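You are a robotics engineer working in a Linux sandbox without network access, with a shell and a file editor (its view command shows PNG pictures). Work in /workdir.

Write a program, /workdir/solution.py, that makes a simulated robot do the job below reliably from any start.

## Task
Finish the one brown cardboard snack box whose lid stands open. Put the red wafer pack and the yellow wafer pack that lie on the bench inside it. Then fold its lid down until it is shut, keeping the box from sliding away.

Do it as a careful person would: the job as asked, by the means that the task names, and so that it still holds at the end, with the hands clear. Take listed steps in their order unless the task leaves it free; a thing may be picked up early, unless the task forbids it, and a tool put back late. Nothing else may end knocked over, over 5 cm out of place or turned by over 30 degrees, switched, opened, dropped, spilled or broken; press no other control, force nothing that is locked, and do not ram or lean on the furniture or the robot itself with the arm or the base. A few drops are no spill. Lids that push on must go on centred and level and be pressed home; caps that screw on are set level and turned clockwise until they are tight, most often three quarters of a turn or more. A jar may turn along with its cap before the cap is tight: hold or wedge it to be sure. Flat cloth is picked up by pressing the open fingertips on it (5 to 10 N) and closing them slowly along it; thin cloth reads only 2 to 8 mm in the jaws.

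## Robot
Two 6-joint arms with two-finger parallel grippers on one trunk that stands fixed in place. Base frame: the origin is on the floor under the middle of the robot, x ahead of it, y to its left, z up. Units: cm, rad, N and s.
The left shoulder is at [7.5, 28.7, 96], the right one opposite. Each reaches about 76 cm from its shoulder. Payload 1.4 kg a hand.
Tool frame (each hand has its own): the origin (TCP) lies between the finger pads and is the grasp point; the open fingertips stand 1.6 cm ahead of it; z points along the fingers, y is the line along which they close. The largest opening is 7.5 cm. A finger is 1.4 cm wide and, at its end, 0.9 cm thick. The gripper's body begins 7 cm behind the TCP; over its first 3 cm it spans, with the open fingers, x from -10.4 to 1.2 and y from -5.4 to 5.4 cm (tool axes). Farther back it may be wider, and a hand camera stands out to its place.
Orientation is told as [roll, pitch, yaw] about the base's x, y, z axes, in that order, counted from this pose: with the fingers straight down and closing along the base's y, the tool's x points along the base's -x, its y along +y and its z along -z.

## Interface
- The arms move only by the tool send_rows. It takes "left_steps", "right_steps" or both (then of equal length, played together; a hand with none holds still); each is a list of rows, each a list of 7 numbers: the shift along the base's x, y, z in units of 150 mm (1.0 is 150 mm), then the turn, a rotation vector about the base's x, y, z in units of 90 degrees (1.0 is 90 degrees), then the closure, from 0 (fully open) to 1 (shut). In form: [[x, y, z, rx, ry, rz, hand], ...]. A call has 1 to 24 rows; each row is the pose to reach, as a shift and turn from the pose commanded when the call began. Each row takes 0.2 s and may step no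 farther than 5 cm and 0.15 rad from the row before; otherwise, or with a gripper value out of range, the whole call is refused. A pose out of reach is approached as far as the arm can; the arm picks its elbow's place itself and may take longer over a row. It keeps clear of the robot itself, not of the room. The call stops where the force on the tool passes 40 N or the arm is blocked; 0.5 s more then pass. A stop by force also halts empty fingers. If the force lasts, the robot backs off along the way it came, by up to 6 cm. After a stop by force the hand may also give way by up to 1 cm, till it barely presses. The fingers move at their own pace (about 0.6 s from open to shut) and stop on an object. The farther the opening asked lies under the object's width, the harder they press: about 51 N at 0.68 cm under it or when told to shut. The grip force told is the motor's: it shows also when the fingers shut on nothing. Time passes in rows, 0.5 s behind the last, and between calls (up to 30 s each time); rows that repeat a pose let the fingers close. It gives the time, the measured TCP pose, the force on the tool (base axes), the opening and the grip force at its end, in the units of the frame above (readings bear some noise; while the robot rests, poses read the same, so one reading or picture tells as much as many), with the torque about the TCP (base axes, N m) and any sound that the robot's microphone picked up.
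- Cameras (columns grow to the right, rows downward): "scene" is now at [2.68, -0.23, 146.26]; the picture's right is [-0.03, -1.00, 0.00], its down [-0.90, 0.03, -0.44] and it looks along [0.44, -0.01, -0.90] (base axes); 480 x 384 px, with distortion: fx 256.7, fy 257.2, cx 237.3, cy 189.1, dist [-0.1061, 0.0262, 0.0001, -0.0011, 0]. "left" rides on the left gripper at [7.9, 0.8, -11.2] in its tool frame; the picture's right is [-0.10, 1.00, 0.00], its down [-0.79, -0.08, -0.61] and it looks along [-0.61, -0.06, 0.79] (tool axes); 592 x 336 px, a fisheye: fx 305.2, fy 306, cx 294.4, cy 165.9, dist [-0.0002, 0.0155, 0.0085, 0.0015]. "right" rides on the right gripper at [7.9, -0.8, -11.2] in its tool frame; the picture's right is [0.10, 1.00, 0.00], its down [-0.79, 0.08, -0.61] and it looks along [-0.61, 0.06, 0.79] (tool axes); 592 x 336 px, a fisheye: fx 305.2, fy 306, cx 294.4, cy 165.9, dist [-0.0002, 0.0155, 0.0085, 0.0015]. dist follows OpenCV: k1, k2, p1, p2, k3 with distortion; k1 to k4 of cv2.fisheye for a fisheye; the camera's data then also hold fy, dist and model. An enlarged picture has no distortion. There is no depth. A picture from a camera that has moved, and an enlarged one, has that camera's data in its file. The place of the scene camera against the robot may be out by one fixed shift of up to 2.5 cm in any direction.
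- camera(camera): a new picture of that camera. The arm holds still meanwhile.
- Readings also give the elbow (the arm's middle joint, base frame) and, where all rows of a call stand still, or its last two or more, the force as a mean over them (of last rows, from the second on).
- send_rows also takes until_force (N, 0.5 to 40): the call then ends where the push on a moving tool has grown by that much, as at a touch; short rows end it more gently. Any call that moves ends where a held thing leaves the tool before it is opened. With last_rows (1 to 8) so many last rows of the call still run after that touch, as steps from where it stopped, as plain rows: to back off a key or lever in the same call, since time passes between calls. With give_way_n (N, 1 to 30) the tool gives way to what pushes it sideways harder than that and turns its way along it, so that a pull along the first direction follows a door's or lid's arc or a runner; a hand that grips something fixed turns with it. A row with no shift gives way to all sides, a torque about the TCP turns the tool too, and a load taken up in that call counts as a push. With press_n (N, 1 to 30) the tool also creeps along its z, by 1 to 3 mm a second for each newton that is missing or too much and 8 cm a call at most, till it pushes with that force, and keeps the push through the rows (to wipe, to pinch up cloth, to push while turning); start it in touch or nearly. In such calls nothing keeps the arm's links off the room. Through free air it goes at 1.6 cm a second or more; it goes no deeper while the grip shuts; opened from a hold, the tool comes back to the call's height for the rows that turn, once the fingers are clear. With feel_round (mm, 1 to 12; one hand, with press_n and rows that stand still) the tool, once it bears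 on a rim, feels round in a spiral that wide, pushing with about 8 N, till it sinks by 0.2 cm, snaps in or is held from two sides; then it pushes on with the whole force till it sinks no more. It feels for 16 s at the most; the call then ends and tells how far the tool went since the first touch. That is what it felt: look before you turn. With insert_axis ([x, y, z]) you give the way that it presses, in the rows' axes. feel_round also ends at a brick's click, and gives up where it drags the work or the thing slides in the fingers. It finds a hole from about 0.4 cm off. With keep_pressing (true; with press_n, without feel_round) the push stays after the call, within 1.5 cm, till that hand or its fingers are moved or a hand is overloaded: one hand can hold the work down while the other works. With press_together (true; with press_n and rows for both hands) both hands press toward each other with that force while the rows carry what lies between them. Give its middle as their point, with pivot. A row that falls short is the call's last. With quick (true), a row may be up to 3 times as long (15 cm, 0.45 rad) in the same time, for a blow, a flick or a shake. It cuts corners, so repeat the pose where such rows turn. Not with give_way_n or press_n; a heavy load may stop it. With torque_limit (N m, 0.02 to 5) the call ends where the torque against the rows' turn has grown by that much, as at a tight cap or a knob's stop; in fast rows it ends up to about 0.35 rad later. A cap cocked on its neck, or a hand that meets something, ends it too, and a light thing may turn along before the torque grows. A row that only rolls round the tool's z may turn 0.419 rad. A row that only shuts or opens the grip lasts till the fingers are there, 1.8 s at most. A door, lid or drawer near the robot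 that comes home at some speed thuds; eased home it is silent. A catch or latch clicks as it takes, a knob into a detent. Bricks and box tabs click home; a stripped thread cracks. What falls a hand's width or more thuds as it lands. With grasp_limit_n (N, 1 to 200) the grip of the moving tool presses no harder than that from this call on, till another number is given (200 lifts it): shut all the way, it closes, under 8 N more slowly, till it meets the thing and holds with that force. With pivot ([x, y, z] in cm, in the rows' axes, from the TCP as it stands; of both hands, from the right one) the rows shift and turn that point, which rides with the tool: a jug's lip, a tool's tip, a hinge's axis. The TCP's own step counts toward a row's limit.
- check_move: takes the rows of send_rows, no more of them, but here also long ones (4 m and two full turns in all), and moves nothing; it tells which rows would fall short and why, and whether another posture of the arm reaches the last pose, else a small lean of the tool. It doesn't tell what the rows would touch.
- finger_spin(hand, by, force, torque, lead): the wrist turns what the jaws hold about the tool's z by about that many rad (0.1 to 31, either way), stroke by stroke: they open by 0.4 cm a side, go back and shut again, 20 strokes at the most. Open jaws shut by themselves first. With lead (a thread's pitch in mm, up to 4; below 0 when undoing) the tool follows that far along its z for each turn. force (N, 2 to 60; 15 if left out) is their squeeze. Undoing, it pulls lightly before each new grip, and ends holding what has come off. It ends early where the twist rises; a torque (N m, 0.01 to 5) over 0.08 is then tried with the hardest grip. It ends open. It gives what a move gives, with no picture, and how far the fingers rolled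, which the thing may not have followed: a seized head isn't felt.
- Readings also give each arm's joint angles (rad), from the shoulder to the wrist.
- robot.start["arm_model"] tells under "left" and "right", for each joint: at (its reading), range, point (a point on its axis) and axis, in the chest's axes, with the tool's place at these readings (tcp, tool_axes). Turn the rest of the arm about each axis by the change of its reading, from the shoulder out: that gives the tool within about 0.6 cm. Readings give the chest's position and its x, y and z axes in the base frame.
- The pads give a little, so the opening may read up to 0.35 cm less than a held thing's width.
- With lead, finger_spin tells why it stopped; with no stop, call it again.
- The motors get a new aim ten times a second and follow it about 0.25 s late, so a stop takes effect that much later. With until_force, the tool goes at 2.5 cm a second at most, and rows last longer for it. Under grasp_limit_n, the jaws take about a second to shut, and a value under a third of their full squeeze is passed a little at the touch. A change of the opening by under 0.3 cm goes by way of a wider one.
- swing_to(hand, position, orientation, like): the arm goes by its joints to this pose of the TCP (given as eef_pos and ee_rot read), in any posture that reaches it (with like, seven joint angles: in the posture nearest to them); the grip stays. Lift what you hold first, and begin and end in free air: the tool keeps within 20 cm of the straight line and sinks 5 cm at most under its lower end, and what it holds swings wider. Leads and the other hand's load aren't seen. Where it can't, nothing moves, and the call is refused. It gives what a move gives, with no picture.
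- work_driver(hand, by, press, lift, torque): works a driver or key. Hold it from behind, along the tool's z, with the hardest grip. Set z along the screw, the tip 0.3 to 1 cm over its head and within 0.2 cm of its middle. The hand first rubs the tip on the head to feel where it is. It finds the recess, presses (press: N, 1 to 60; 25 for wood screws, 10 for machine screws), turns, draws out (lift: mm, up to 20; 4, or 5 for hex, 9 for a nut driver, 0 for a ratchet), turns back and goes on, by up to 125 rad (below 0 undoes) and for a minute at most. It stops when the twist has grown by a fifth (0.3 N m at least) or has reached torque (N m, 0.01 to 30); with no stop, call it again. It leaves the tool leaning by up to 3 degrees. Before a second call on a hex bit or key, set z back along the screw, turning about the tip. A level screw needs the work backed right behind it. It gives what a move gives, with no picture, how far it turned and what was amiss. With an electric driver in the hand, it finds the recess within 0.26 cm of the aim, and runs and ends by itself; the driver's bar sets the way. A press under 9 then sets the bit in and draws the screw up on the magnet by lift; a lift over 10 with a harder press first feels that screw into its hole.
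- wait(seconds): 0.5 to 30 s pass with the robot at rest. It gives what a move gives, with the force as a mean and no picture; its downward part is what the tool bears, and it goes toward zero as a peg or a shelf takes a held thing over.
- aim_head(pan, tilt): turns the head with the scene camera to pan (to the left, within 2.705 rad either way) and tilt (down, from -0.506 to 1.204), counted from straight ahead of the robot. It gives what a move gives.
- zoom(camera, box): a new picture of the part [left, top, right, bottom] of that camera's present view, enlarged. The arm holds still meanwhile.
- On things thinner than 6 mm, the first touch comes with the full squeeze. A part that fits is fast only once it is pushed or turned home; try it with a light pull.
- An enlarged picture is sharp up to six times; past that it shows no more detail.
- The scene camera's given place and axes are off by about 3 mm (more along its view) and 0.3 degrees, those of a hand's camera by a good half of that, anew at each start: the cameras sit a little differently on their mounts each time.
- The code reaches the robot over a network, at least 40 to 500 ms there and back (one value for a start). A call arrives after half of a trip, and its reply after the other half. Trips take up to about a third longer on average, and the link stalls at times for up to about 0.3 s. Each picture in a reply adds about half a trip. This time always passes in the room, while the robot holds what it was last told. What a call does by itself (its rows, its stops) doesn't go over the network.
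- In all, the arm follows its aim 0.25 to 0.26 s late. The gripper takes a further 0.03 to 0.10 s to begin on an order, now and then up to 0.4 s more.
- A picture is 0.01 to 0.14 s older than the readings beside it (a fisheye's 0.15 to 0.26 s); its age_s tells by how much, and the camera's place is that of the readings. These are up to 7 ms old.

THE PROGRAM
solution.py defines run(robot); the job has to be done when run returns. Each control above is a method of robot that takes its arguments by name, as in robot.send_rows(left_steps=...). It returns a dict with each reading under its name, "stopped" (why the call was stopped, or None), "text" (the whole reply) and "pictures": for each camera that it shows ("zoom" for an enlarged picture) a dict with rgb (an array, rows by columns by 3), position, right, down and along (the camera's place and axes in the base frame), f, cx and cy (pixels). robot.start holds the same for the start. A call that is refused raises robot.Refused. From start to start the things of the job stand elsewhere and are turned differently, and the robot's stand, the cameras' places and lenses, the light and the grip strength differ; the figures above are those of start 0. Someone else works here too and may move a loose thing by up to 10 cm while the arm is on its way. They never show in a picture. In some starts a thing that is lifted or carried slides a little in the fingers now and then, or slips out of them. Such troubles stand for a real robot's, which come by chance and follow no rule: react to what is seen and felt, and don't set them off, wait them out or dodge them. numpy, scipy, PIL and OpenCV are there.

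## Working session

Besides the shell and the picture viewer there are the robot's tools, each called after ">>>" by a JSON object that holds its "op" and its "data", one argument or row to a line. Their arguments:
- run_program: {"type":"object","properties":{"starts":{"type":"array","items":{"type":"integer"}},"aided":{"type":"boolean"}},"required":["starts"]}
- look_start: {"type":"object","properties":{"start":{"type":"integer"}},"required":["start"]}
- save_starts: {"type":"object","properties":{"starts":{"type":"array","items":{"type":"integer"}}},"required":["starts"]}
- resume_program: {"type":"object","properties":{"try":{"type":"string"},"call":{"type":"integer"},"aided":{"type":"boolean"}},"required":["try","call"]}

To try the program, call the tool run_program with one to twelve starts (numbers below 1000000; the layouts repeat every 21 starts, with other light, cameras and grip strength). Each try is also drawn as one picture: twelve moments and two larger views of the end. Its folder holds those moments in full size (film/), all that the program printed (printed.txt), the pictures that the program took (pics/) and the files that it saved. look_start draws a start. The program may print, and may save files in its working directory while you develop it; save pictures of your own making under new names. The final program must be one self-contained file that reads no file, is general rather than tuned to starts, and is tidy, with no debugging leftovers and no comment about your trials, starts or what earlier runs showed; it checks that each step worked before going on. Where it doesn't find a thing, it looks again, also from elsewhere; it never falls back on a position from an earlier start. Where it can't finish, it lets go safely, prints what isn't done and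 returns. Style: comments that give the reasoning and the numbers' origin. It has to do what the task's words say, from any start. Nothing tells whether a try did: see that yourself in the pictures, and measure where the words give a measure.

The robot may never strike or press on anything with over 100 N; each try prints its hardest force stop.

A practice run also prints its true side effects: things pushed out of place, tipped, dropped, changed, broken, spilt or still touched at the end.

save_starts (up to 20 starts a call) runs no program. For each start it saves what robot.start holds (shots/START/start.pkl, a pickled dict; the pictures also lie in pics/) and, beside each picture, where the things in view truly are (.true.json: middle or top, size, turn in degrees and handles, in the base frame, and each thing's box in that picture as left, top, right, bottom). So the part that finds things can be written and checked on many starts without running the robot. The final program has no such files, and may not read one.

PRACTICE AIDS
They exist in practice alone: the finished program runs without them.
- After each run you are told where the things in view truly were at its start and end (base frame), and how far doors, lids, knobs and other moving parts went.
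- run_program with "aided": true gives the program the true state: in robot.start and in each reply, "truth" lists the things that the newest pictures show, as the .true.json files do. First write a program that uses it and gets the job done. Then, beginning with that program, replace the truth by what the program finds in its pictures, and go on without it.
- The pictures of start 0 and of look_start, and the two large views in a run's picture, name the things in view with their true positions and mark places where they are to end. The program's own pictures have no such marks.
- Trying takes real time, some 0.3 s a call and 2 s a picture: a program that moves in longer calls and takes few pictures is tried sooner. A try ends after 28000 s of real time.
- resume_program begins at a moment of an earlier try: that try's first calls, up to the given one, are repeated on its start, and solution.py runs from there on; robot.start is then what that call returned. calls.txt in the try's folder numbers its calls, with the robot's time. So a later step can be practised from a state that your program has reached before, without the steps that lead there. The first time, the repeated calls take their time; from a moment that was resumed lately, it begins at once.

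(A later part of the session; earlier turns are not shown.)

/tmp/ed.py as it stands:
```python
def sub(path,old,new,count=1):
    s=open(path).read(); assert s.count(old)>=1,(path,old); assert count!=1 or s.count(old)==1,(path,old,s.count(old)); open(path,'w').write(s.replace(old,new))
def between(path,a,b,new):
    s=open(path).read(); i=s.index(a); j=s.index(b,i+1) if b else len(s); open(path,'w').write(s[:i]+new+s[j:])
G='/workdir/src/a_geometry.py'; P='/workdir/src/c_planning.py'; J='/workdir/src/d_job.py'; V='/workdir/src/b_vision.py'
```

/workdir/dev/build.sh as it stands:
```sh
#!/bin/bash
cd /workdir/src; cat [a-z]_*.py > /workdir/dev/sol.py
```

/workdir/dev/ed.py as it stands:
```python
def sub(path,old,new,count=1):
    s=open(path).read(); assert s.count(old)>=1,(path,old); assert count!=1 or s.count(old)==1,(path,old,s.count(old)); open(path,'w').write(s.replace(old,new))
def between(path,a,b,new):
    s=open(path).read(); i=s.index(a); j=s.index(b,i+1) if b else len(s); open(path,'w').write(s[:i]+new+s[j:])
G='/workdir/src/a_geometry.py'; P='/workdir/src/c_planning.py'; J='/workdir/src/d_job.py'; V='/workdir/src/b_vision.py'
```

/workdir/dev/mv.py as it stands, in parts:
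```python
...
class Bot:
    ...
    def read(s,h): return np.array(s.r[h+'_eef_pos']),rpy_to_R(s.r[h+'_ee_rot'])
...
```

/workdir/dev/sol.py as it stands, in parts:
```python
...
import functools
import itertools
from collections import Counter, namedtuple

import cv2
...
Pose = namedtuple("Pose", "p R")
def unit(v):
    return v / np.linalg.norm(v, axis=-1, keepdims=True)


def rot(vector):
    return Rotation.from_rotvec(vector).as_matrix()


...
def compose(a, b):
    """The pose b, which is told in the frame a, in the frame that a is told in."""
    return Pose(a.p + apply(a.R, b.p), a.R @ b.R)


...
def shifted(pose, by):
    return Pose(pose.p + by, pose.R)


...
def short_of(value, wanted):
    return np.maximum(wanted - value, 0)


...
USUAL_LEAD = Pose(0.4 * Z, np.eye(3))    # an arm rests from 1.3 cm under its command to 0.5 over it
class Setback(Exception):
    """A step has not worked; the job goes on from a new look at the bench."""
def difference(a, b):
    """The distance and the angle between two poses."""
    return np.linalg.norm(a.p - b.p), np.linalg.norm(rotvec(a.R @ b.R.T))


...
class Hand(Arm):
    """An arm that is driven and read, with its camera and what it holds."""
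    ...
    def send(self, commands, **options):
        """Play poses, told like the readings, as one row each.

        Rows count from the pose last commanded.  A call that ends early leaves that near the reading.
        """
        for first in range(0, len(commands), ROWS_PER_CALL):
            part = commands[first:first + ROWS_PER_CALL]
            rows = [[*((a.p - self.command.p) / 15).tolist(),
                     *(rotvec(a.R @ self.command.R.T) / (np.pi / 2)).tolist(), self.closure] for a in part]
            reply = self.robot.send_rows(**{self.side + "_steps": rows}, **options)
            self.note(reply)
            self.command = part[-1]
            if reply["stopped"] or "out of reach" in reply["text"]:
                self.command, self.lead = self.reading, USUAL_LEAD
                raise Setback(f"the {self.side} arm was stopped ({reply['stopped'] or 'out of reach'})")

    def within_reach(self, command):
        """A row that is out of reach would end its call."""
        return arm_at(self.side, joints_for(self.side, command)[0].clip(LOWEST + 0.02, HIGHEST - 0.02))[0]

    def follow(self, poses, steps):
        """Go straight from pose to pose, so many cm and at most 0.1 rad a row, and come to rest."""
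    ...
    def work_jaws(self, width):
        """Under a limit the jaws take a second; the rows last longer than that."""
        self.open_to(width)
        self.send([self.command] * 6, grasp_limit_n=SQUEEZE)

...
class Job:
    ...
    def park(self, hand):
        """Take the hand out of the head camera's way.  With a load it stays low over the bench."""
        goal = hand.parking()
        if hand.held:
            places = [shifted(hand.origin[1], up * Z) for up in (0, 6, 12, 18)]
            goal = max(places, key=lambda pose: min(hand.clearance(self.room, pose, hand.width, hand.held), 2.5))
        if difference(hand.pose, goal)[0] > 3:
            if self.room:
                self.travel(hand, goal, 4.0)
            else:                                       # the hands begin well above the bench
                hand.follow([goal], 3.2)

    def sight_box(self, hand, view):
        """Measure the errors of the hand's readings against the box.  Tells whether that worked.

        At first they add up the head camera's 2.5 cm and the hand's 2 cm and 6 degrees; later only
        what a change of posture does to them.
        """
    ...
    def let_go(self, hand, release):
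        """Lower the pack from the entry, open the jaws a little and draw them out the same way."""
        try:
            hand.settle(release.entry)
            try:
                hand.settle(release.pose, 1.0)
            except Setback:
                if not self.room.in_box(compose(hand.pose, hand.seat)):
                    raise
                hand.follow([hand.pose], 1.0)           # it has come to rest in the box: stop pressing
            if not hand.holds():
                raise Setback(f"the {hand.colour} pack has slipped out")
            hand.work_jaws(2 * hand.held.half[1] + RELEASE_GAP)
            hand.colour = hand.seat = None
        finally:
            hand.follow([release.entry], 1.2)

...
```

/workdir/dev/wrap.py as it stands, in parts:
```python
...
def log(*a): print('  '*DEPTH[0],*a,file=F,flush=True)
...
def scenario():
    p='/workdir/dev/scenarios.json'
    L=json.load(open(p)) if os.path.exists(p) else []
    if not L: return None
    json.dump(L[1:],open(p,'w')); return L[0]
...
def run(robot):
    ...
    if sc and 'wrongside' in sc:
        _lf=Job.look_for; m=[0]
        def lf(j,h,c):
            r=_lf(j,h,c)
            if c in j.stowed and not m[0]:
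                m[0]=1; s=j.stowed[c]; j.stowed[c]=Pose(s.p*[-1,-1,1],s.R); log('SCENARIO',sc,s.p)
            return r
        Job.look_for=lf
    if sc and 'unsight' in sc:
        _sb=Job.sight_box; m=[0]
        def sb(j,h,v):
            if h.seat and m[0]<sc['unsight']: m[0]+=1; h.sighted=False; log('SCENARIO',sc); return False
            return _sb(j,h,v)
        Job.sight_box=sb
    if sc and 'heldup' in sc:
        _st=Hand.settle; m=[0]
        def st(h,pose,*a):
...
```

```bash
cd /workdir/runs; grep -n "SCENARIO" 034_start56/log.txt; awk '/release Rel/{c++} c>=2' 034_start56/log.txt | grep -v "measure_box\|fit_nearby" | head -70 | cut -c1-250
```

```text
56:     SCENARIO {'wrongside': 1} [-2.26 -0.84  1.  ]
     release Rel(3.9 P([50.8  0.5 76.3] z[ 0.67  0.47 -0.57] y-165) [-2.7  0.   1.6]) pack at P([50.2  0.6 75.1] z[-0.13 -0.24  0.96] y-154) bench 71.94
     > let_go left Rel(3.9 P([50.8  0.5 76.3] z[ 0.67  0.47 -0.57] y-165) [-2.7  0.   1.6])
       - settle left P([50.8  0.5 84.1] z[ 0.67  0.47 -0.57] y-165) -> None err [ 0.09 -0.05 -0.02] 0.4 lead [ 0.27 -0.22  0.9 ] w3.93 [0.1s]
       - settle left P([50.8  0.5 76.3] z[ 0.67  0.47 -0.57] y-165) 1.00 -> None err [ 0.37 -0.29  0.74] 1.7 lead [-0.6   0.6  -1.71] w3.93 [0.1s]
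          T pack [51.6, 1.3, 72.1] -154.0 0 box [52.6, -0.6, 71.1] -64.0 pack [52.1, 1.3, 74.1] -154.0 0 lid 117.8 
          ?? ["left hand out of reach, approached as far as the arm can: row 1 (row 1: the arm can't take that pose from this posture; short by 0.0 cm and 0.07 rad)"] [0.76 1.15 0.   1.08 0.57 2.49 1.01]
       ! work_jaws the left arm was stopped (out of reach)
     ! let_go the left arm was stopped (out of reach)
   ! put_in_box the left arm was stopped (out of reach)
 ! stow the left arm was stopped (out of reach)
 > survey 
      T pack [51.0, 2.1, 72.1] -154.0 0 box [51.9, 0.2, 71.1] -64.0 pack [51.1, 2.7, 74.1] -151.0 0 lid 119.4 
   - travel left P([ 21.1  44.4 100.7] z[-0.03  0.   -1.  ] y-180) 4.00 -> None err [-0.94  1.12 -2.38] 0.5 lead [0.  0.  0.4] w4.91 [0.6s]
   > find_packs 
     - find_pack v080 yellow -> Fit(0.88 n121 P([49.8  1.5 74.7] z[-0.27 -0.15  0.95] y-145))  [8.7s]
     surface 164 [ 50.75 -54.    71.94] [77.   28.5  71.94]
 > stow yellow
   > look_for left yellow
     > visit_box left yellow
       - travel left P([49.1  0.3 92. ] z[ 0.34 -0.23 -0.91] y145) -> None err [-1.37  1.26 -1.99] 0.7 lead [0.  0.  0.4] w7.5 [0.3s]
       - align left P([50.7 -1.  71.7] z[ 0.02 -0.01  1.  ] y-64) P([50.8 -0.8 71.9] z[0. 0. 1.] y-65) -> None shift [-1.67 -0.94  0.65] slack [ 0.56  1.15 -0.22] [0.0s]
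       - find_pack v082 yellow -> Fit(0.99 n158 P([50.5  0.8 74.5] z[-0.07 -0.05  1.  ] y31))  [1.3s]
     < visit_box  -> Fit(0.99 n158 P([50.5  0.8 74.5] z[-0.07 -0.05  1.  ] y31))  [3.4s]
   < look_for  -> True  [3.4s]
 > survey 
   - travel left P([ 20.9  45.2 100.7] z[-0.02  0.01 -1.  ] y180) 4.00 -> None err [-0.78  1.09 -2.41] 0.2 lead [0.  0.  0.4] w7.5 [0.4s]
   > find_packs 
     surface 163 [ 50.75 -54.    71.94] [77.   28.5  71.94]
 > fold_lid 
   - closing_plan  -> Closing(2.6 left [ 0.33 -0.69 -0.64] (-2.5, 9.4) leave 9 P([44.4 -4.4 75. ] z[ 0.5   0.58 -0.64] y-57))  [16.9s]
   > approach right P([41.6 -6.4 78.3] z[ 0.5   0.58 -0.64] y-57)
     - travel right P([41.6 -6.4 78.3] z[ 0.5   0.58 -0.64] y-57) -> None err [0.28 0.08 0.89] 0.6 lead [0.  0.  0.4] w0.03 [0.4s]
     - align right P([50.6 -0.5 71.8] z[-0.01 -0.    1.  ] y-65) P([50.8 -0.8 71.9] z[0. 0. 1.] y-65) -> None shift [-0.01 -1.64  0.75] slack [ 3.19 -0.39 -0.52] [0.0s]
     - settle right P([41.6 -6.4 78.3] z[ 0.5   0.58 -0.64] y-57) -> None err [0.01 0.05 0.17] 0.3 lead [-0.21 -0.   -0.19] w0.03 [0.0s]
   - settle right P([43.9 -4.6 75. ] z[ 0.5   0.58 -0.64] y-57) 0.80 -> None err [0.07 0.13 0.09] 0.1 lead [ 0.01  0.01 -0.35] w0.03 [0.1s]
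   > approach left P([60.2 12.7 89.3] z[ 0.33 -0.69 -0.64] y-135)
     - travel left P([60.2 12.7 89.3] z[ 0.33 -0.69 -0.64] y-135) -> None err [-1.29  1.16 -1.97] 1.0 lead [0.  0.  0.4] w0.0 [0.2s]
        T pack [51.1, 2.1, 72.1] -154.0 0 box [52.0, 0.2, 71.1] -64.0 pack [51.1, 2.8, 74.1] -151.0 0 lid 119.4 
     - align left P([50.6 -0.5 71.1] z[-0.03 -0.01  1.  ] y-64) P([50.8 -0.8 71.9] z[0. 0. 1.] y-65) -> None shift [-0.45 -0.98  1.03] slack [2.19 0.43 0.2 ] [0.0s]
     ! settle the left hand is held up on its way
   ! approach the left hand is held up on its way
 ! fold_lid the left hand is held up on its way
 > survey 
   - travel left P([ 21.7  44.6 101.2] z[-0.04 -0.02 -1.  ] y-180) 4.00 -> None err [-0.76  0.98 -2.35] 0.2 lead [0.  0.  0.4] w0.0 [0.3s]
   - travel right P([ 22.  -46.8 101. ] z[-0.04  0.04 -1.  ] y-179) 4.00 -> None err [0.08 0.16 0.09] 0.9 lead [0.  0.  0.4] w0.03 [0.5s]
   > find_packs 
     surface 164 [ 50.75 -54.    71.94] [77.   28.5  71.94]
 > fold_lid 
   - closing_plan  -> Closing(2.2 left [ 0.33 -0.69 -0.64] (-2.5, 9.4) leave 9 P([44.3 -4.1 75. ] z[ 0.64  0.43 -0.64] y-66))  [15.6s]
   > visit_box left
     - travel left P([47.   1.8 96.2] z[ 0.34 -0.23 -0.91] y146) -> None err [-1.26  1.13 -2.01] 0.5 lead [0.  0.  0.4] w7.51 [0.2s]
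     - align left P([50.7 -0.6 71.9] z[ 0.03 -0.01  1.  ] y-64) P([50.8 -0.8 71.9] z[0. 0. 1.] y-64) -> None shift [-1.67 -0.86  0.69] slack [ 0.56  0.98 -0.25] [0.0s]
   - closing_plan  -> Closing(2.6 left [ 0.33 -0.69 -0.64] (-2.5, 9.4) leave 9 P([44.4 -4.4 75. ] z[ 0.5   0.58 -0.64] y-57))  [14.5s]
   - travel left P([ 21.   45.2 100.8] z[-0.02  0.01 -1.  ] y180) 4.00 -> None err [-0.82  1.13 -2.37] 0.4 lead [0.  0.  0.4] w7.51 [0.2s]
   > approach right P([41.6 -6.4 78.3] z[ 0.5   0.58 -0.64] y-57)
     - travel right P([41.6 -6.4 78.3] z[ 0.5   0.58 -0.64] y-57) -> None err [ 0.27 -0.22  0.67] 0.7 lead [0.  0.  0.4] w0.03 [0.3s]
     - align right P([50.8 -0.8 72. ] z[-0. -0.  1.] y-65) P([50.8 -0.8 71.9] z[0. 0. 1.] y-64) -> None shift [ 0.11 -1.68  0.83] slack [ 3.43 -0.48 -0.57] [0.0s]
     - settle right P([41.6 -6.4 78.3] z[ 0.5   0.58 -0.64] y-57) -> None err [-0.01  0.09  0.17] 0.3 lead [-0.25  0.11 -0.16] w0.03 [0.0s]
   - settle right P([44.  -4.6 75. ] z[ 0.5   0.58 -0.64] y-57) 0.80 -> None err [-0.05  0.08  0.17] 0.2 lead [ 0.02  0.13 -0.15] w0.03 [0.0s]
   > approach left P([60.2 12.7 89.3] z[ 0.33 -0.69 -0.64] y-135)
     - travel left P([60.2 12.7 89.3] z[ 0.33 -0.69 -0.64] y-135) -> None err [-0.94  1.18 -1.82] 0.8 lead [0.  0.  0.4] w0.01 [0.2s]
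     - align left P([50.6 -0.4 71.2] z[-0.03 -0.01  1.  ] y-65) P([50.8 -0.8 71.9] z[0. 0. 1.] y-64) -> None shift [-0.44 -0.97  1.01] slack [2.15 0.43 0.26] [0.0s]
     ! settle the left hand is held up on its way
   ! approach the left hand is held up on its way
 ! fold_lid the left hand is held up on its way
 > survey 
   - travel left P([ 21.8  44.6 101.2] z[-0.03 -0.02 -1.  ] y-180) 4.00 -> None err [-0.81  0.97 -2.4 ] 0.4 lead [0.  0.  0.4] w0.01 [0.2s]
   - travel right P([ 22.  -46.8 101.1] z[-0.04  0.04 -1.  ] y-179) 4.00 -> None err [0.07 0.14 0.06] 1.0 lead [0.  0.  0.4] w0.03 [0.5s]
   > find_packs 
     surface 163 [ 50.75 -54.    71.94] [77.   28.5  71.94]
```

```bash
cd /workdir/runs; python3 - <<'EOF'
import glob,re,numpy as np
E=[]
for f in sorted(glob.glob('0*/log.txt')):
    L=open(f).read().split('\n')
    for i,l in enumerate(L):
        if '??' in l or ('!!' in l and '!! None' not in l):
            nxt=[re.search(r'err (\[.*?\] [\d.]+)',x).group(1) for x in L[i:] if 'travel' in x and 'err' in x][:6]
            if int(f[:3])>=15: print(f[:-8],l.strip()[:210],'\n      ',nxt[:4])
        m=re.search(r'travel \w+ P\(\[ *(2\d)[^)]*\) 4.00 -> None err \[(.*?)\] ([\d.]+) lead \[0.  0.  0.4\]',l)
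        if m and 20<=int(f[:3])<=32: E.append([*map(float,m.group(2).split()),float(m.group(3))])
E=np.array(E); E[:,1]=abs(E[:,1]); print(len(E),E.mean(0),E.std(0),np.percentile(E,[0,1,50,99,100],axis=0),np.percentile(np.linalg.norm(E[:,:3],axis=1),[50,90,99,100]))
EOF
```

```text
016_start10 !! stopped in row 9 (left hand): the held thing left the tool; the commanded pose is now the measured one ["left joints allow a turn about the tool's z of: [3.665, -0.524]", 'heard: thud, thud', 'stopped in row 
       ['[ 0.11  0.19 -0.32] 1.0', '[-0.3   0.31  0.08] 1.1', '[-0.21  0.01 -0.89] 1.6', '[-0.01  0.12  0.15] 1.0']
019_start21 !! stopped in row 2 (left hand): the force on the tool passed its limit at 41 N (the readings are from after the stop); the commanded pose is now the measured one ["left joints allow a turn about the tool's z o 
       ['[1.61 0.01 0.14] 3.1', '[-27.24  31.24  -3.28] 20.7', '[-27.97  31.39  -3.29] 21.8', '[1.1  0.18 0.46] 3.8']
019_start28 !! stopped in row 13 (right hand): the held thing left the tool; the commanded pose is now the measured one ["right joints allow a turn about the tool's z of: [1.222, -2.793]", 'stopped in row 13 (right hand):  
       ['[ 0.38 -0.27  0.01] 0.2', '[-0.17 -0.18  0.37] 0.5', '[-0.08 -0.15 -0.27] 0.5', '[-0.3  -0.22 -0.83] 1.8']
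021_start25 ?? ["left hand out of reach, approached as far as the arm can: row 3 (row 3: the arm can't take that pose from this posture; short by 1.2 cm and 0.0 rad)"] [0.43 1.4  0.   0.29 1.2  1.85 1.28] 
       ['[ 5.53 -2.03  3.88] 9.9', '[-27.83  38.88  24.32] 50.3', '[-29.41  23.93  19.45] 26.2', '[-6.19 -2.2   5.27] 27.6']
021_start25 ?? ["left hand out of reach, approached as far as the arm can: row 2 (row 2: the arm can't take that pose from this posture; short by 1.2 cm and 0.017 rad)"] [0.42 1.42 0.   0.3  1.19 1.85 1.28] 
       ['[ 5.53 -2.03  3.88] 9.9', '[-27.83  38.88  24.32] 50.3', '[-29.41  23.93  19.45] 26.2', '[-6.19 -2.2   5.27] 27.6']
021_start25 ?? ["left hand out of reach, approached as far as the arm can: row 2 (row 2: the arm can't take that pose from this posture; short by 0.9 cm and 0.0 rad)"] [0.42 1.44 0.   0.33 1.17 1.85 1.27] 
       ['[ 5.53 -2.03  3.88] 9.9', '[-27.83  38.88  24.32] 50.3', '[-29.41  23.93  19.45] 26.2', '[-6.19 -2.2   5.27] 27.6']
021_start25 ?? ['left hand out of reach, approached as far as the arm can: row 20 (row 20: joint 4 at its end (1 is at the shoulder); short by 2.3 cm and 0.035 rad)'] [-0.49  0.12  0.    1.46  1.53  1.59 -0.33] 
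       ['[ 5.53 -2.03  3.88] 9.9', '[-27.83  38.88  24.32] 50.3', '[-29.41  23.93  19.45] 26.2', '[-6.19 -2.2   5.27] 27.6']
021_start25 ?? ['left hand out of reach, approached as far as the arm can: row 1 (row 1: joint 4 at its end (1 is at the shoulder); short by 2.0 cm and 0.052 rad)'] [-0.48  0.13  0.    1.44  1.54  1.59 -0.3 ] 
       ['[-27.83  38.88  24.32] 50.3', '[-29.41  23.93  19.45] 26.2', '[-6.19 -2.2   5.27] 27.6', '[-39.37  28.54  20.73] 27.5']
021_start25 ?? ['left hand out of reach, approached as far as the arm can: row 2 (row 2: joint 4 at its end (1 is at the shoulder); short by 2.7 cm and 0.052 rad)'] [-0.59  0.12  0.    1.44  1.53  1.54 -0.34] 
       ['[-29.41  23.93  19.45] 26.2', '[-6.19 -2.2   5.27] 27.6', '[-39.37  28.54  20.73] 27.5', '[-34.93   6.27   7.45] 10.9']
021_start25 ?? ['left hand out of reach, approached as far as the arm can: row 5 (row 5: joint 4 at its end (1 is at the shoulder); short by 1.3 cm and 0.017 rad)'] [-1.   -0.32  0.    1.79  1.52  1.31 -0.59] 
       ['[-6.19 -2.2   5.27] 27.6', '[-39.37  28.54  20.73] 27.5', '[-34.93   6.27   7.45] 10.9', '[-39.28   7.27   6.9 ] 7.8']
021_start25 ?? ['left hand out of reach, approached as far as the arm can: row 1 (row 1: joint 4 at its end (1 is at the shoulder); short by 1.1 cm and 0.07 rad)'] [-1.01 -0.32  0.    1.78  1.53  1.29 -0.59] 
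       ['[-39.37  28.54  20.73] 27.5', '[-34.93   6.27   7.45] 10.9', '[-39.28   7.27   6.9 ] 7.8', '[ -3.74 -25.83 -12.19] 39.8']
021_start25 ?? ['left hand out of reach, approached as far as the arm can: row 2 (row 2: joint 4 at its end (1 is at the shoulder); short by 4.4 cm and 0.035 rad)'] [-1.01 -0.7   0.    2.13  1.52  1.2  -0.54] 
       ['[-34.93   6.27   7.45] 10.9', '[-39.28   7.27   6.9 ] 7.8', '[ -3.74 -25.83 -12.19] 39.8', '[-33.27  14.14   1.82] 27.2']
021_start25 ?? ["left hand out of reach, approached as far as the arm can: row 2 (row 2: the arm would meet the robot's body; short by 3.9 cm and 0.017 rad)"] [ 0.94 -0.55  0.    2.78  0.5   2.    1.28] 
       ['[-39.28   7.27   6.9 ] 7.8', '[ -3.74 -25.83 -12.19] 39.8', '[-33.27  14.14   1.82] 27.2', '[ -0.23 -26.64 -18.22] 41.5']
021_start25 ?? ["left hand out of reach, approached as far as the arm can: row 3 (row 3: the arm would meet the robot's body; short by 0.6 cm and 0.0 rad)"] [ 0.73 -0.35  0.    2.86  0.14  1.93  1.07] 
       ['[ -3.74 -25.83 -12.19] 39.8', '[-33.27  14.14   1.82] 27.2', '[ -0.23 -26.64 -18.22] 41.5', '[-33.96  14.62   1.7 ] 27.5']
021_start25 ?? ["left hand out of reach, approached as far as the arm can: row 1 (row 1: the arm would meet the robot's body; short by 1.0 cm and 0.017 rad)"] [ 0.73 -0.35  0.    2.86  0.14  1.93  1.07] 
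       ['[ -3.74 -25.83 -12.19] 39.8', '[-33.27  14.14   1.82] 27.2', '[ -0.23 -26.64 -18.22] 41.5', '[-33.96  14.62   1.7 ] 27.5']
021_start25 ?? ["left hand out of reach, approached as far as the arm can: row 1 (row 1: the arm would meet the robot's body; short by 3.2 cm and 0.017 rad)"] [ 0.89 -0.61  0.    2.82  0.51  1.98  1.23] 
       ['[ -3.74 -25.83 -12.19] 39.8', '[-33.27  14.14   1.82] 27.2', '[ -0.23 -26.64 -18.22] 41.5', '[-33.96  14.62   1.7 ] 27.5']
021_start25 ?? ["left hand out of reach, approached as far as the arm can: row 3 (row 3: the arm would meet the robot's body; short by 0.4 cm and 0.0 rad)"] [ 0.55 -0.92  0.    2.82  0.73  1.74  0.9 ] 
       ['[ -3.74 -25.83 -12.19] 39.8', '[-33.27  14.14   1.82] 27.2', '[ -0.23 -26.64 -18.22] 41.5', '[-33.96  14.62   1.7 ] 27.5']
021_start25 ?? ["left hand out of reach, approached as far as the arm can: row 1 (row 1: the arm would meet the robot's body; short by 4.0 cm and 0.105 rad)"] [ 0.54 -0.92  0.    2.82  0.73  1.74  0.9 ] 
       ['[-33.27  14.14   1.82] 27.2', '[ -0.23 -26.64 -18.22] 41.5', '[-33.96  14.62   1.7 ] 27.5', '[ -0.26 -26.36 -18.17] 41.4']
021_start25 ?? ["left hand out of reach, approached as far as the arm can: row 4 (row 4: the arm would meet the robot's body; short by 2.0 cm and 0.017 rad)"] [ 0.5  -0.41  0.    2.92  0.13  1.76  0.93] 
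       ['[-33.27  14.14   1.82] 27.2', '[ -0.23 -26.64 -18.22] 41.5', '[-33.96  14.62   1.7 ] 27.5', '[ -0.26 -26.36 -18.17] 41.4']
021_start25 ?? ["left hand out of reach, approached as far as the arm can: row 1 (row 1: the arm would meet the robot's body; short by 3.5 cm and 0.052 rad)"] [ 0.51 -0.46  0.    2.95  0.15  1.76  0.92] 
       ['[ -0.23 -26.64 -18.22] 41.5', '[-33.96  14.62   1.7 ] 27.5', '[ -0.26 -26.36 -18.17] 41.4', '[-33.86  14.9    1.6 ] 27.5']
021_start25 ?? ["left hand out of reach, approached as far as the arm can: row 1 (row 1: the arm would meet the robot's body; short by 1.9 cm and 0.035 rad)"] [ 0.5  -0.47  0.    2.95  0.16  1.76  0.92] 
       ['[ -0.23 -26.64 -18.22] 41.5', '[-33.96  14.62   1.7 ] 27.5', '[ -0.26 -26.36 -18.17] 41.4', '[-33.86  14.9    1.6 ] 27.5']
021_start25 ?? ["left hand out of reach, approached as far as the arm can: row 1 (row 1: the arm would meet the robot's body; short by 4.0 cm and 0.087 rad)"] [ 0.5  -0.47  0.    2.95  0.16  1.76  0.92] 
       ['[-33.96  14.62   1.7 ] 27.5', '[ -0.26 -26.36 -18.17] 41.4', '[-33.86  14.9    1.6 ] 27.5', '[ -0.15 -26.29 -18.53] 41.3']
021_start25 ?? ["left hand out of reach, approached as far as the arm can: row 1 (row 1: the arm would meet the robot's body; short by 1.3 cm and 0.017 rad)"] [ 0.5  -0.45  0.    2.95  0.15  1.76  0.91] 
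       ['[-33.96  14.62   1.7 ] 27.5', '[ -0.26 -26.36 -18.17] 41.4', '[-33.86  14.9    1.6 ] 27.5', '[ -0.15 -26.29 -18.53] 41.3']
021_start25 ?? ["left hand out of reach, approached as far as the arm can: row 1 (row 1: the arm would meet the robot's body; short by 4.0 cm and 0.052 rad)"] [ 0.5  -0.45  0.    2.95  0.15  1.76  0.91] 
       ['[ -0.26 -26.36 -18.17] 41.4', '[-33.86  14.9    1.6 ] 27.5', '[ -0.15 -26.29 -18.53] 41.3', '[-33.88  14.98   1.58] 27.5']
021_start25 ?? ["left hand out of reach, approached as far as the arm can: row 1 (row 1: the arm would meet the robot's body; short by 1.6 cm and 0.035 rad)"] [ 0.49 -0.49  0.    2.96  0.17  1.75  0.9 ] 
       ['[ -0.26 -26.36 -18.17] 41.4', '[-33.86  14.9    1.6 ] 27.5', '[ -0.15 -26.29 -18.53] 41.3', '[-33.88  14.98   1.58] 27.5']
021_start25 ?? ["left hand out of reach, approached as far as the arm can: row 1 (row 1: the arm would meet the robot's body; short by 3.9 cm and 0.087 rad)"] [ 0.49 -0.49  0.    2.96  0.17  1.75  0.9 ] 
       ['[-33.86  14.9    1.6 ] 27.5', '[ -0.15 -26.29 -18.53] 41.3', '[-33.88  14.98   1.58] 27.5', '[ -0.17 -26.23 -18.56] 41.3']
021_start25 ?? ["left hand out of reach, approached as far as the arm can: row 1 (row 1: the arm would meet the robot's body; short by 1.1 cm and 0.017 rad)"] [ 0.48 -0.45  0.    2.96  0.14  1.75  0.9 ] 
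       ['[-33.86  14.9    1.6 ] 27.5', '[ -0.15 -26.29 -18.53] 41.3', '[-33.88  14.98   1.58] 27.5', '[ -0.17 -26.23 -18.56] 41.3']
021_start25 ?? ["left hand out of reach, approached as far as the arm can: row 1 (row 1: the arm would meet the robot's body; short by 3.8 cm and 0.052 rad)"] [ 0.48 -0.46  0.    2.96  0.14  1.75  0.89] 
       ['[ -0.15 -26.29 -18.53] 41.3', '[-33.88  14.98   1.58] 27.5', '[ -0.17 -26.23 -18.56] 41.3', '[-33.92  15.01   1.55] 27.5']
021_start25 ?? ["left hand out of reach, approached as far as the arm can: row 1 (row 1: the arm would meet the robot's body; short by 2.0 cm and 0.035 rad)"] [ 0.48 -0.46  0.    2.96  0.14  1.75  0.89] 
       ['[ -0.15 -26.29 -18.53] 41.3', '[-33.88  14.98   1.58] 27.5', '[ -0.17 -26.23 -18.56] 41.3', '[-33.92  15.01   1.55] 27.5']
021_start25 ?? ["left hand out of reach, approached as far as the arm can: row 1 (row 1: the arm would meet the robot's body; short by 4.0 cm and 0.087 rad)"] [ 0.48 -0.46  0.    2.96  0.14  1.75  0.89] 
       ['[-33.88  14.98   1.58] 27.5', '[ -0.17 -26.23 -18.56] 41.3', '[-33.92  15.01   1.55] 27.5', '[ -0.2  -26.21 -18.58] 41.2']
021_start25 ?? ["left hand out of reach, approached as far as the arm can: row 1 (row 1: the arm would meet the robot's body; short by 1.6 cm and 0.017 rad)"] [ 0.48 -0.46  0.    2.96  0.14  1.75  0.89] 
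       ['[-33.88  14.98   1.58] 27.5', '[ -0.17 -26.23 -18.56] 41.3', '[-33.92  15.01   1.55] 27.5', '[ -0.2  -26.21 -18.58] 41.2']
021_start25 ?? ["left hand out of reach, approached as far as the arm can: row 1 (row 1: the arm would meet the robot's body; short by 4.0 cm and 0.052 rad)"] [ 0.48 -0.46  0.    2.96  0.14  1.75  0.89] 
       ['[ -0.17 -26.23 -18.56] 41.3', '[-33.92  15.01   1.55] 27.5', '[ -0.2  -26.21 -18.58] 41.2', '[-33.94  15.03   1.55] 27.6']
021_start25 ?? ["left hand out of reach, approached as far as the arm can: row 1 (row 1: the arm would meet the robot's body; short by 2.0 cm and 0.035 rad)"] [ 0.48 -0.46  0.    2.96  0.14  1.75  0.89] 
       ['[ -0.17 -26.23 -18.56] 41.3', '[-33.92  15.01   1.55] 27.5', '[ -0.2  -26.21 -18.58] 41.2', '[-33.94  15.03   1.55] 27.6']
021_start25 ?? ["left hand out of reach, approached as far as the arm can: row 1 (row 1: the arm would meet the robot's body; short by 3.9 cm and 0.087 rad)"] [ 0.48 -0.46  0.    2.96  0.14  1.75  0.89] 
       ['[-33.92  15.01   1.55] 27.5', '[ -0.2  -26.21 -18.58] 41.2', '[-33.94  15.03   1.55] 27.6', '[ -0.22 -26.19 -18.58] 41.2']
021_start25 ?? ["left hand out of reach, approached as far as the arm can: row 1 (row 1: the arm would meet the robot's body; short by 1.6 cm and 0.017 rad)"] [ 0.48 -0.46  0.    2.96  0.14  1.75  0.89] 
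       ['[-33.92  15.01   1.55] 27.5', '[ -0.2  -26.21 -18.58] 41.2', '[-33.94  15.03   1.55] 27.6', '[ -0.22 -26.19 -18.58] 41.2']
021_start25 ?? ["left hand out of reach, approached as far as the arm can: row 1 (row 1: the arm would meet the robot's body; short by 4.1 cm and 0.052 rad)"] [ 0.48 -0.46  0.    2.96  0.14  1.75  0.89] 
       ['[ -0.2  -26.21 -18.58] 41.2', '[-33.94  15.03   1.55] 27.6', '[ -0.22 -26.19 -18.58] 41.2', '[ -0.23 -26.19 -18.59] 41.2']
021_start25 ?? ["left hand out of reach, approached as far as the arm can: row 1 (row 1: the arm would meet the robot's body; short by 2.0 cm and 0.035 rad)"] [ 0.48 -0.46  0.    2.96  0.14  1.75  0.89] 
       ['[ -0.2  -26.21 -18.58] 41.2', '[-33.94  15.03   1.55] 27.6', '[ -0.22 -26.19 -18.58] 41.2', '[ -0.23 -26.19 -18.59] 41.2']
021_start25 ?? ["left hand out of reach, approached as far as the arm can: row 1 (row 1: the arm would meet the robot's body; short by 4.0 cm and 0.087 rad)"] [ 0.48 -0.46  0.    2.96  0.14  1.75  0.89] 
       ['[-33.94  15.03   1.55] 27.6', '[ -0.22 -26.19 -18.58] 41.2', '[ -0.23 -26.19 -18.59] 41.2']
021_start25 ?? ["left hand out of reach, approached as far as the arm can: row 1 (row 1: the arm would meet the robot's body; short by 1.5 cm and 0.017 rad)"] [ 0.48 -0.46  0.    2.96  0.14  1.75  0.89] 
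       ['[-33.94  15.03   1.55] 27.6', '[ -0.22 -26.19 -18.58] 41.2', '[ -0.23 -26.19 -18.59] 41.2']
021_start25 ?? ["left hand out of reach, approached as far as the arm can: row 1 (row 1: the arm would meet the robot's body; short by 4.1 cm and 0.052 rad)"] [ 0.48 -0.46  0.    2.96  0.14  1.75  0.89] 
       ['[ -0.22 -26.19 -18.58] 41.2', '[ -0.23 -26.19 -18.59] 41.2']
021_start25 ?? ["left hand out of reach, approached as far as the arm can: row 1 (row 1: the arm would meet the robot's body; short by 2.0 cm and 0.035 rad)"] [ 0.48 -0.46  0.    2.96  0.14  1.75  0.89] 
       ['[ -0.22 -26.19 -18.58] 41.2', '[ -0.23 -26.19 -18.59] 41.2']
021_start25 ?? ["left hand out of reach, approached as far as the arm can: row 1 (row 1: the arm would meet the robot's body; short by 4.3 cm and 0.087 rad)"] [ 0.48 -0.46  0.    2.96  0.14  1.75  0.89] 
       ['[ -0.23 -26.19 -18.59] 41.2']
026_start42 !! stopped in row 22 (right hand): the held thing left the tool; the commanded pose is now the measured one ["right joints allow a turn about the tool's z of: [2.094, -2.094]", 'stopped in row 22 (right hand):  
       ['[ 0.21 -0.12  0.82] 0.6', '[-0.48  0.36  0.62] 0.5', '[-0.08  0.14  0.6 ] 0.4', '[-0.38  0.1   0.81] 0.6']
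029_start152 !! stopped in row 7 (right hand): the held thing left the tool; the commanded pose is now the measured one ["right joints allow a turn about the tool's z of: [0.698, -0.873]", 'stopped in row 7 (right hand): th 
       ['[ 0.41 -0.07  0.36] 0.7', '[-0.16 -0.05  0.81] 0.6', '[0.01 0.1  0.84] 0.5', '[-3.96 -3.11 -0.32] 0.5']
033_start77 ?? ["right hand out of reach, approached as far as the arm can: row 1 (row 1: the arm can't take that pose from this posture; short by 0.0 cm and 0.052 rad)"] [0.57 1.04 0.   1.17 0.4  1.68 0.37] 
       ['[-0.97 -0.51 -1.82] 0.6', '[-0.28  0.24  0.6 ] 0.7', '[0.38 0.05 0.33] 0.5', '[-1.17 -1.1  -1.2 ] 0.5']
034_start56 ?? ["left hand out of reach, approached as far as the arm can: row 1 (row 1: the arm can't take that pose from this posture; short by 0.0 cm and 0.07 rad)"] [0.76 1.15 0.   1.08 0.57 2.49 1.01] 
       ['[-0.94  1.12 -2.38] 0.5', '[-1.37  1.26 -1.99] 0.7', '[-0.78  1.09 -2.41] 0.2', '[0.28 0.08 0.89] 0.6']
210 [ 0.15257143  1.12509524 -0.36028571  2.21809524] [0.65233285 5.00305585 3.49911321 7.99109958] [[-6.19000e+00  0.00000e+00 -1.85900e+01  1.00000e-01]
 [-2.57300e-01  9.00000e-04 -1.85782e+01  1.09000e-01]
 [ 2.00000e-01  1.00000e-01  3.10000e-01  5.00000e-01]
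 [ 4.88200e-01  2.62846e+01  8.02000e-01  4.13000e+01]
 [ 5.53000e+00  2.66400e+01  5.27000e+00  4.15000e+01]] [ 0.42290627  0.58978417 32.13236464 32.27554647]
```

```bash
cd /workdir/runs; grep -n "\-3.96 -3.11" -B6 -A6 029_start152/log.txt | cut -c1-220; python3 - <<'EOF'
import glob,re,numpy as np
E=[];A=[]
for f in sorted(glob.glob('0*/log.txt')):
    if not 22<=int(f[:3])<=32: continue
    for l in open(f):
        m=re.search(r'travel \w+ P\(\[ *([\d.]+)[^)]*\)( 4.00)? -> None err \[(.*?)\] ([\d.]+) lead \[0.  0.  0.4\]',l)
        if m:
            e=[*map(float,m.group(3).split()),float(m.group(4))]
            (E if m.group(2) and float(m.group(1))<30 else A).append(e)
            if np.linalg.norm(e[:3])>1.6: print(f[:-8],l.strip()[:150])
for E in (E,A):
    E=np.array(E); print(len(E),np.percentile(E,[0,1,50,99,100],axis=0).round(2),np.percentile(np.linalg.norm(E[:,:3],axis=1),[50,90,99,100]))
EOF
```

```text
68-     - find_held v061 red P([0.4 0.2 1.3] z[-0.35 -0.08 -0.93] y-180) -> Fit(1.04 n110 P([0.4 0.2 1.3] z[-0.35 -0.09 -0.93] y180))  [0.1s]
69-     - sight_load right v061 -> None P([0.4 0.2 1.3] z[-0.35 -0.09 -0.93] y180) w3.97 [0.1s]
70-     - fit_nearby v061 -> Fit(0.57 n189 P([50.7  3.4 72.4] z[-0.01 -0.01  1.  ] y-156))  [0.7s]
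71-     - align right P([50.7  3.4 72.4] z[-0.01 -0.01  1.  ] y-156) P([50.5  3.2 72.3] z[0. 0. 1.] y-156) -> None shift [ 1.05 -0.14  0.66] slack [ 2.44  1.64 -2.61] [0.0s]
72-     SCENARIO {'drop': [-9.5, 1]}
73-     carry: highest 12.4 length 4 least x 52
74:     - travel right P([58.9  6.1 85. ] z[ 0.48 -0.33 -0.81] y106) -> None err [-3.96 -3.11 -0.32] 0.5 lead [0.  0.  0.4] w3.97 [0.1s]
75-     drop at [-4.63  2.26 11.26] length along [-0.    0.98  0.18]
76-     - work_jaws right 7.50 -> None 7.46 [0.0s]
77-   ! put_in_box test drop
78- ! stow test drop
79- > survey 
80-   - fit_nearby v065 -> Fit(0.73 n154 P([50.6  3.1 72.2] z[-0. -0.  1.] y-156))  [0.5s]
026_start48 - travel right P([57.6 -3.7 84. ] z[-0.1   0.51 -0.86] y-60) -> None err [-2.16 -1.23 -0.34] 1.0 lead [0.  0.  0.4] w3.91 [0.1s]
029_start152 - travel right P([58.9  6.1 85. ] z[ 0.48 -0.33 -0.81] y106) -> None err [-3.96 -3.11 -0.32] 0.5 lead [0.  0.  0.4] w3.97 [0.1s]
199 [[-0.23 -0.32 -0.24  0.1 ]
 [-0.12 -0.29 -0.13  0.1 ]
 [ 0.2  -0.01  0.32  0.5 ]
 [ 0.47  0.28  0.62  1.1 ]
 [ 0.55  0.39  0.82  1.2 ]] [0.41725292 0.56307824 0.72827679 0.8549269 ]
534 [[-3.96 -3.11 -0.84  0.  ]
 [-0.5  -0.39 -0.72  0.13]
 [-0.05  0.    0.67  0.6 ]
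 [ 0.37  0.48  1.28  1.47]
 [ 0.61  0.55  1.46  2.1 ]] [0.73613857 1.00302038 1.38337985 5.04540385]
```

```bash
cd /workdir/dev; cat > /tmp/e.py <<'EOF'
from ed import *
sub(G,'import itertools\n','import itertools\nimport re\n')
sub(J,'''        Rows count from the pose last commanded.  A call that ends early leaves that near the reading.
''','''        Rows count from the pose last commanded.  A stop sets that to the reading; a row that is out of
        reach leaves it as far short of the row as the reply tells.
''')
sub(J,'''                self.command, self.lead = self.reading, USUAL_LEAD
                raise''','''                self.command, self.lead = self.reading, USUAL_LEAD
                short = re.search(r"row (\\d+):.*short by ([\\d.]+) cm", reply["text"])
                if short and not reply["stopped"]:
                    pull = part[int(short[1]) - 1].p - self.reading.p
                    self.command = shifted(self.reading, unit(pull + 1e-9) * short_of(float(short[2]), np.linalg.norm(pull)))
                raise''')
sub(J,'''                    raise
                hand.follow([hand.pose], 1.0)           # it has come to rest in the box: stop pressing
''','''                    raise
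            if difference(hand.pose, release.pose)[0] > 0.5:    # the pack has come to rest early: ease off
                hand.lead = USUAL_LEAD
                hand.follow([hand.pose], 1.0)
''')
sub(J,'''                hand.follow([goal], 3.2)
''','''                hand.follow([goal], 3.2)
        # Parked and empty, a hand rests within 0.6 cm and 0.02 rad of its command; if it seems not to, the
        # record of the command has gone astray.
        distance, angle = difference(hand.command, hand.reading)
        if not hand.held and (distance > 0.9 or angle > 0.04):
            hand.command = hand.reading
''')
s=open('/workdir/dev/wrap.py').read()
s=s.replace("    if sc and 'unsight' in sc:","""    if sc and 'astray' in sc:
        _sw2=Job.stow; m=[0]
        def sw(j,c):
            _sw2(j,c)
            if not m[0]:
                m[0]=1; log('SCENARIO',sc)
                for h in j.hands: h.command=Pose(h.command.p+np.array(sc['astray']),rot([0.04,0.03,0])@h.command.R)
        Job.stow=sw
    if sc and 'unsight' in sc:""",1)
open('/workdir/dev/wrap.py','w').write(s)
EOF
PYTHONPATH=. python3 /tmp/e.py; bash build.sh; echo '[{"wrongside":1},{"wrongside":1},{"astray":[1,-1,2.5]}]' > scenarios.json; grep -B3 -A12 "not where it was" ../runs/034_start45/log.txt | cut -c1-200 | head -40
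```

```text
     > look_for right yellow
       > visit_box right yellow
         - travel right P([52.2 -8.  93.5] z[ 0.37  0.17 -0.91] y-155) -> None err [-0.06 -0.2  -0.62] 1.0 lead [0.  0.  0.4] w7.47 [0.4s]
         ! watch_box the box is not where it was
       ! visit_box the box is not where it was
     ! look_for the box is not where it was
   ! put_in_box the box is not where it was
 ! stow the box is not where it was
 > survey 
   - fit_nearby v094 -> Fit(0.55 n329 P([60.4 -4.3 71.7] z[-0.01  0.02  1.  ] y-3))  [0.6s]
   - measure_box Box(P([59.6 -4.5 71.7] z[0. 0. 1.] y-2) lid 117.4) -> Box(P([60.4 -4.3 71.7] z[0. 0. 1.] y-3) lid 118.4)  [2.0s]
   - travel right P([ 23.7 -48.6 100.9] z[ 0.05 -0.06 -1.  ] y-178) 4.00 -> None err [ 0.34 -0.06  0.23] 0.5 lead [0.  0.  0.4] w7.47 [0.2s]
   - fit_nearby v096 -> Fit(0.69 n395 P([60.3 -4.3 71.8] z[-0.    0.01  1.  ] y-3))  [0.9s]
   - measure_box Box(P([60.4 -4.3 71.7] z[0. 0. 1.] y-3) lid 118.4) -> Box(P([60.3 -4.3 71.7] z[0. 0. 1.] y-3) lid 118.4)  [2.4s]
   > find_packs 
     - find_pack v098 yellow -> Fit(0.91 n174 P([64.7 -4.  74.4] z[-0.4   0.08  0.91] y84))  [5.8s]
     surface 155 [ 58.25 -54.    71.74] [77.   28.5  71.74]
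 > stow yellow
   > look_for left yellow
     > visit_box left yellow
```

>>> {"op": "run_program", "data": {
  "starts": [56,182,77],
  "aided": true
}}

```text
start 56: the program ran to its end; ended at 365 s after 128 calls; force stops 0; side effects: none; picture: runs/035_start56/film.png
truly, at the start (base frame, cm): wafer pack middle [45.8, -20.4, 72.0], turned 129.0 degrees; snack box top [52.6, -0.6, 71.1], turned -64.0 degrees; wafer pack middle [62.4, 16.0, 72.0], turned 84.0 degrees; lid middle [60.1, 3.1, 83.8], turned to 117.4 degrees (shut 0.0, open 115.0); snack box middle [52.6, -0.6, 74.2], turned -64.0 degrees
truly, at the end (base frame, cm): wafer pack middle [51.8, 0.6, 72.1], turned -154.0 degrees; snack box top [52.8, -0.9, 71.1], turned -63.0 degrees; wafer pack middle [51.8, 1.5, 74.1], turned -153.0 degrees; lid middle [51.8, -1.3, 77.0], turned to 0.8 degrees (shut 0.0, open 115.0)
truly, parts that move: lid turns from 0 (shut) to 115 (open) degrees: 117.4 at the start, -0 to 117.9 on the way, 0.8 at the end; left front corner flap turns from 0 (shut) to 90 (open) degrees: 3.6 at the start, 3.6 to 178.2 on the way, 178.2 at the end; left front corner flap tab turns from 0 (shut) to 60 (open) degrees: -0 at the start, -0 to -0 on the way, -0 at the end; left front corner flap turns from 0 (shut) to 90 (open) degrees: 3.6 at the start, 3.6 to 3.6 on the way, 3.6 at the end; left front corner flap turns from 0 (shut) to 90 (open) degrees: 1.1 at the start, 1.1 to 1.1 on the way, 1.1 at the end; left side wall front tab turns from 0 (shut) to 60 (open) degrees: -0 at the start, -0 to -0 on the way, -0 at the end; front wall turns from 0 (shut) to 90 (open) degrees: 0 at the start, 0 to 0 on the way, 0 at the end; front wall turns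 from 0 (shut) to 90 (open) degrees: 0 at the start, 0 to 0 on the way, 0 at the end
Both packs are in the box and its lid is shut.

start 182: the program ran to its end; ended at 297 s after 114 calls; force stops 0; side effects: none; picture: runs/035_start182/film.png
truly, at the start (base frame, cm): wafer pack middle [45.8, -20.4, 72.0], turned 129.0 degrees; snack box top [52.6, -0.6, 71.1], turned -64.0 degrees; wafer pack middle [62.4, 16.0, 72.0], turned 84.0 degrees; lid middle [60.1, 3.1, 83.8], turned to 117.4 degrees (shut 0.0, open 115.0); snack box middle [52.6, -0.6, 74.2], turned -64.0 degrees
truly, at the end (base frame, cm): wafer pack middle [53.9, -2.8, 72.1], turned -154.0 degrees; snack box top [52.8, -0.8, 71.1], turned -63.0 degrees; wafer pack middle [53.9, -2.6, 74.1], turned -152.0 degrees; lid middle [51.8, -1.3, 77.0], turned to 0.8 degrees (shut 0.0, open 115.0)
truly, parts that move: lid turns from 0 (shut) to 115 (open) degrees: 117.4 at the start, -0 to 118.6 on the way, 0.8 at the end; left front corner flap turns from 0 (shut) to 90 (open) degrees: 3.6 at the start, 3.6 to 178.2 on the way, 178.2 at the end; left front corner flap tab turns from 0 (shut) to 60 (open) degrees: -0 at the start, -0 to -0 on the way, -0 at the end; left front corner flap turns from 0 (shut) to 90 (open) degrees: 3.6 at the start, 3.6 to 3.6 on the way, 3.6 at the end; left front corner flap turns from 0 (shut) to 90 (open) degrees: 1.1 at the start, 1.1 to 1.1 on the way, 1.1 at the end; left side wall front tab turns from 0 (shut) to 60 (open) degrees: -0 at the start, -0 to -0 on the way, -0 at the end; front wall turns from 0 (shut) to 90 (open) degrees: 0 at the start, 0 to 0 on the way, 0 at the end; front wall turns from 0 (shut) to 90 (open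) degrees: 0 at the start, 0 to 0 on the way, 0 at the end
Both packs are in the box and its lid is shut.

start 77: the program ran to its end; ended at 285 s after 112 calls; force stops 0; side effects: none; picture: runs/035_start77/film.png
truly, at the start (base frame, cm): wafer pack middle [45.8, -20.4, 72.0], turned 129.0 degrees; snack box top [52.6, -0.6, 71.1], turned -64.0 degrees; wafer pack middle [62.4, 16.0, 72.0], turned 84.0 degrees; lid middle [60.1, 3.1, 83.8], turned to 117.4 degrees (shut 0.0, open 115.0); snack box middle [52.6, -0.6, 74.2], turned -64.0 degrees
truly, at the end (base frame, cm): wafer pack middle [53.4, -2.8, 72.1], turned -154.0 degrees; wafer pack middle [51.3, 2.0, 72.1], turned -153.0 degrees; lid middle [51.4, -1.0, 77.0], turned to 0.8 degrees (shut 0.0, open 115.0)
truly, parts that move: lid turns from 0 (shut) to 115 (open) degrees: 117.4 at the start, -0 to 119.5 on the way, 0.8 at the end; left front corner flap turns from 0 (shut) to 90 (open) degrees: 3.6 at the start, 3.6 to 178.2 on the way, 178.2 at the end; left front corner flap tab turns from 0 (shut) to 60 (open) degrees: -0 at the start, -0 to -0 on the way, -0 at the end; left front corner flap turns from 0 (shut) to 90 (open) degrees: 3.6 at the start, 3.6 to 3.6 on the way, 3.6 at the end; left front corner flap turns from 0 (shut) to 90 (open) degrees: 1.1 at the start, 1.1 to 1.1 on the way, 1.1 at the end; left side wall front tab turns from 0 (shut) to 60 (open) degrees: -0 at the start, -0 to -0 on the way, -0 at the end; front wall turns from 0 (shut) to 90 (open) degrees: 0 at the start, 0 to 0 on the way, 0 at the end; front wall turns from 0 (shut) to 90 (open) degrees: 0 at the start, 0 to 0 on the way, 0 at the end
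Both packs are in the box and its lid is shut.
```

```bash
cd /workdir/dev; cp sol.py sol_v29.py; rm -rf src_v29; cp -r ../src src_v29; cat > /tmp/e.py <<'EOF'
s=open('/workdir/dev/wrap.py').read()
s=s.replace("    if sc and 'unsight' in sc:","""    if sc and 'slip' in sc:
        _fo=Hand.follow; m=[0]
        def fo(h,poses,steps):
            if h.seat and len(poses)>4 and steps==4.5:
                m[0]+=1
                if m[0]==sc.get('nth',1):
                    _fo(h,poses[:max(1,int(round(sc['slip']*len(poses))))],steps)
                    log('SCENARIO',sc,'pack at',compose(h.pose,h.seat).p)
                    w=h.closure; h.work_jaws(h.width+1.5); h.work_jaws(0); raise Setback('test slip')
            return _fo(h,poses,steps)
        Hand.follow=fo
    if sc and 'unsight' in sc:""",1)
open('/workdir/dev/wrap.py','w').write(s)
import json,numpy as np
r=np.random.default_rng(1)
json.dump([{"slip":round(float(f),2),"nth":1+k%2} for k,f in enumerate(r.uniform(0.35,0.9,10))],open('/workdir/dev/scenarios.json','w'))
EOF
python3 /tmp/e.py; cat scenarios.json; cat sm.py | head -30
```

```text
[{"slip": 0.63, "nth": 1}, {"slip": 0.87, "nth": 2}, {"slip": 0.43, "nth": 1}, {"slip": 0.87, "nth": 2}, {"slip": 0.52, "nth": 1}, {"slip": 0.58, "nth": 2}, {"slip": 0.81, "nth": 1}, {"slip": 0.58, "nth": 2}, {"slip": 0.65, "nth": 1}, {"slip": 0.37, "nth": 2}]"""summary of runs: sm.py 013"""
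import sys,glob,re,os
for pat in sys.argv[1:]:
  for d in sorted(glob.glob(f'/workdir/runs/{pat}*'),key=lambda d:(d.split('_')[0],int(d.split('start')[1]))):
    if not os.path.exists(d+'/log.txt'): continue
    L=open(d+'/log.txt').read().split('\n'); out=[]
    for l in L:
        l=l.strip(); m=re.match(r'- (find_pack|find_held|fit_nearby) (v\d+).*-> (Fit\(([\d.-]+) n(\d+)|None)',l)
        if m:
            sc=float(m[4]) if m[4] else 0
            if sc<(0.47 if m[1]=='fit_nearby' else 0.85): out.append(f'{m[1][-4:]}:{m[2]}={sc}')
        elif l.startswith('!!'): out.append('STOP' if not l.startswith('!! None') else re.search(r'heard: ([^\']*)',l)[1])
        elif l.startswith('! '):
            t='!'+l.split(' ',2)[2]
            if not out or out[-1]!=t: out.append(t)
        elif l.startswith('> fetch'): out.append('F'+l.split()[3][0]+l.split()[2][0])
        elif l.startswith('> drag'): out.append('DRAG')
        elif l.startswith('> put_on_bench'): out.append('RELAY')
        elif l.startswith('> let_go'): out.append('R'+re.search(r'Rel\(([\d.]+)',l)[1])
        elif l.startswith('- closing_plan'): m=re.search(r'Closing\(([\d.]+) (\w).*leave (\d+)',l); out.append(f'C{m[1]}{m[2]}{m[3]}' if m else 'Cnone')
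        elif 'Traceback' in l: out.append('TRACEBACK')
        elif l.startswith('cpu'): out.append('t'+l.split()[-1])
    print(os.path.basename(d),' '.join(out))
```

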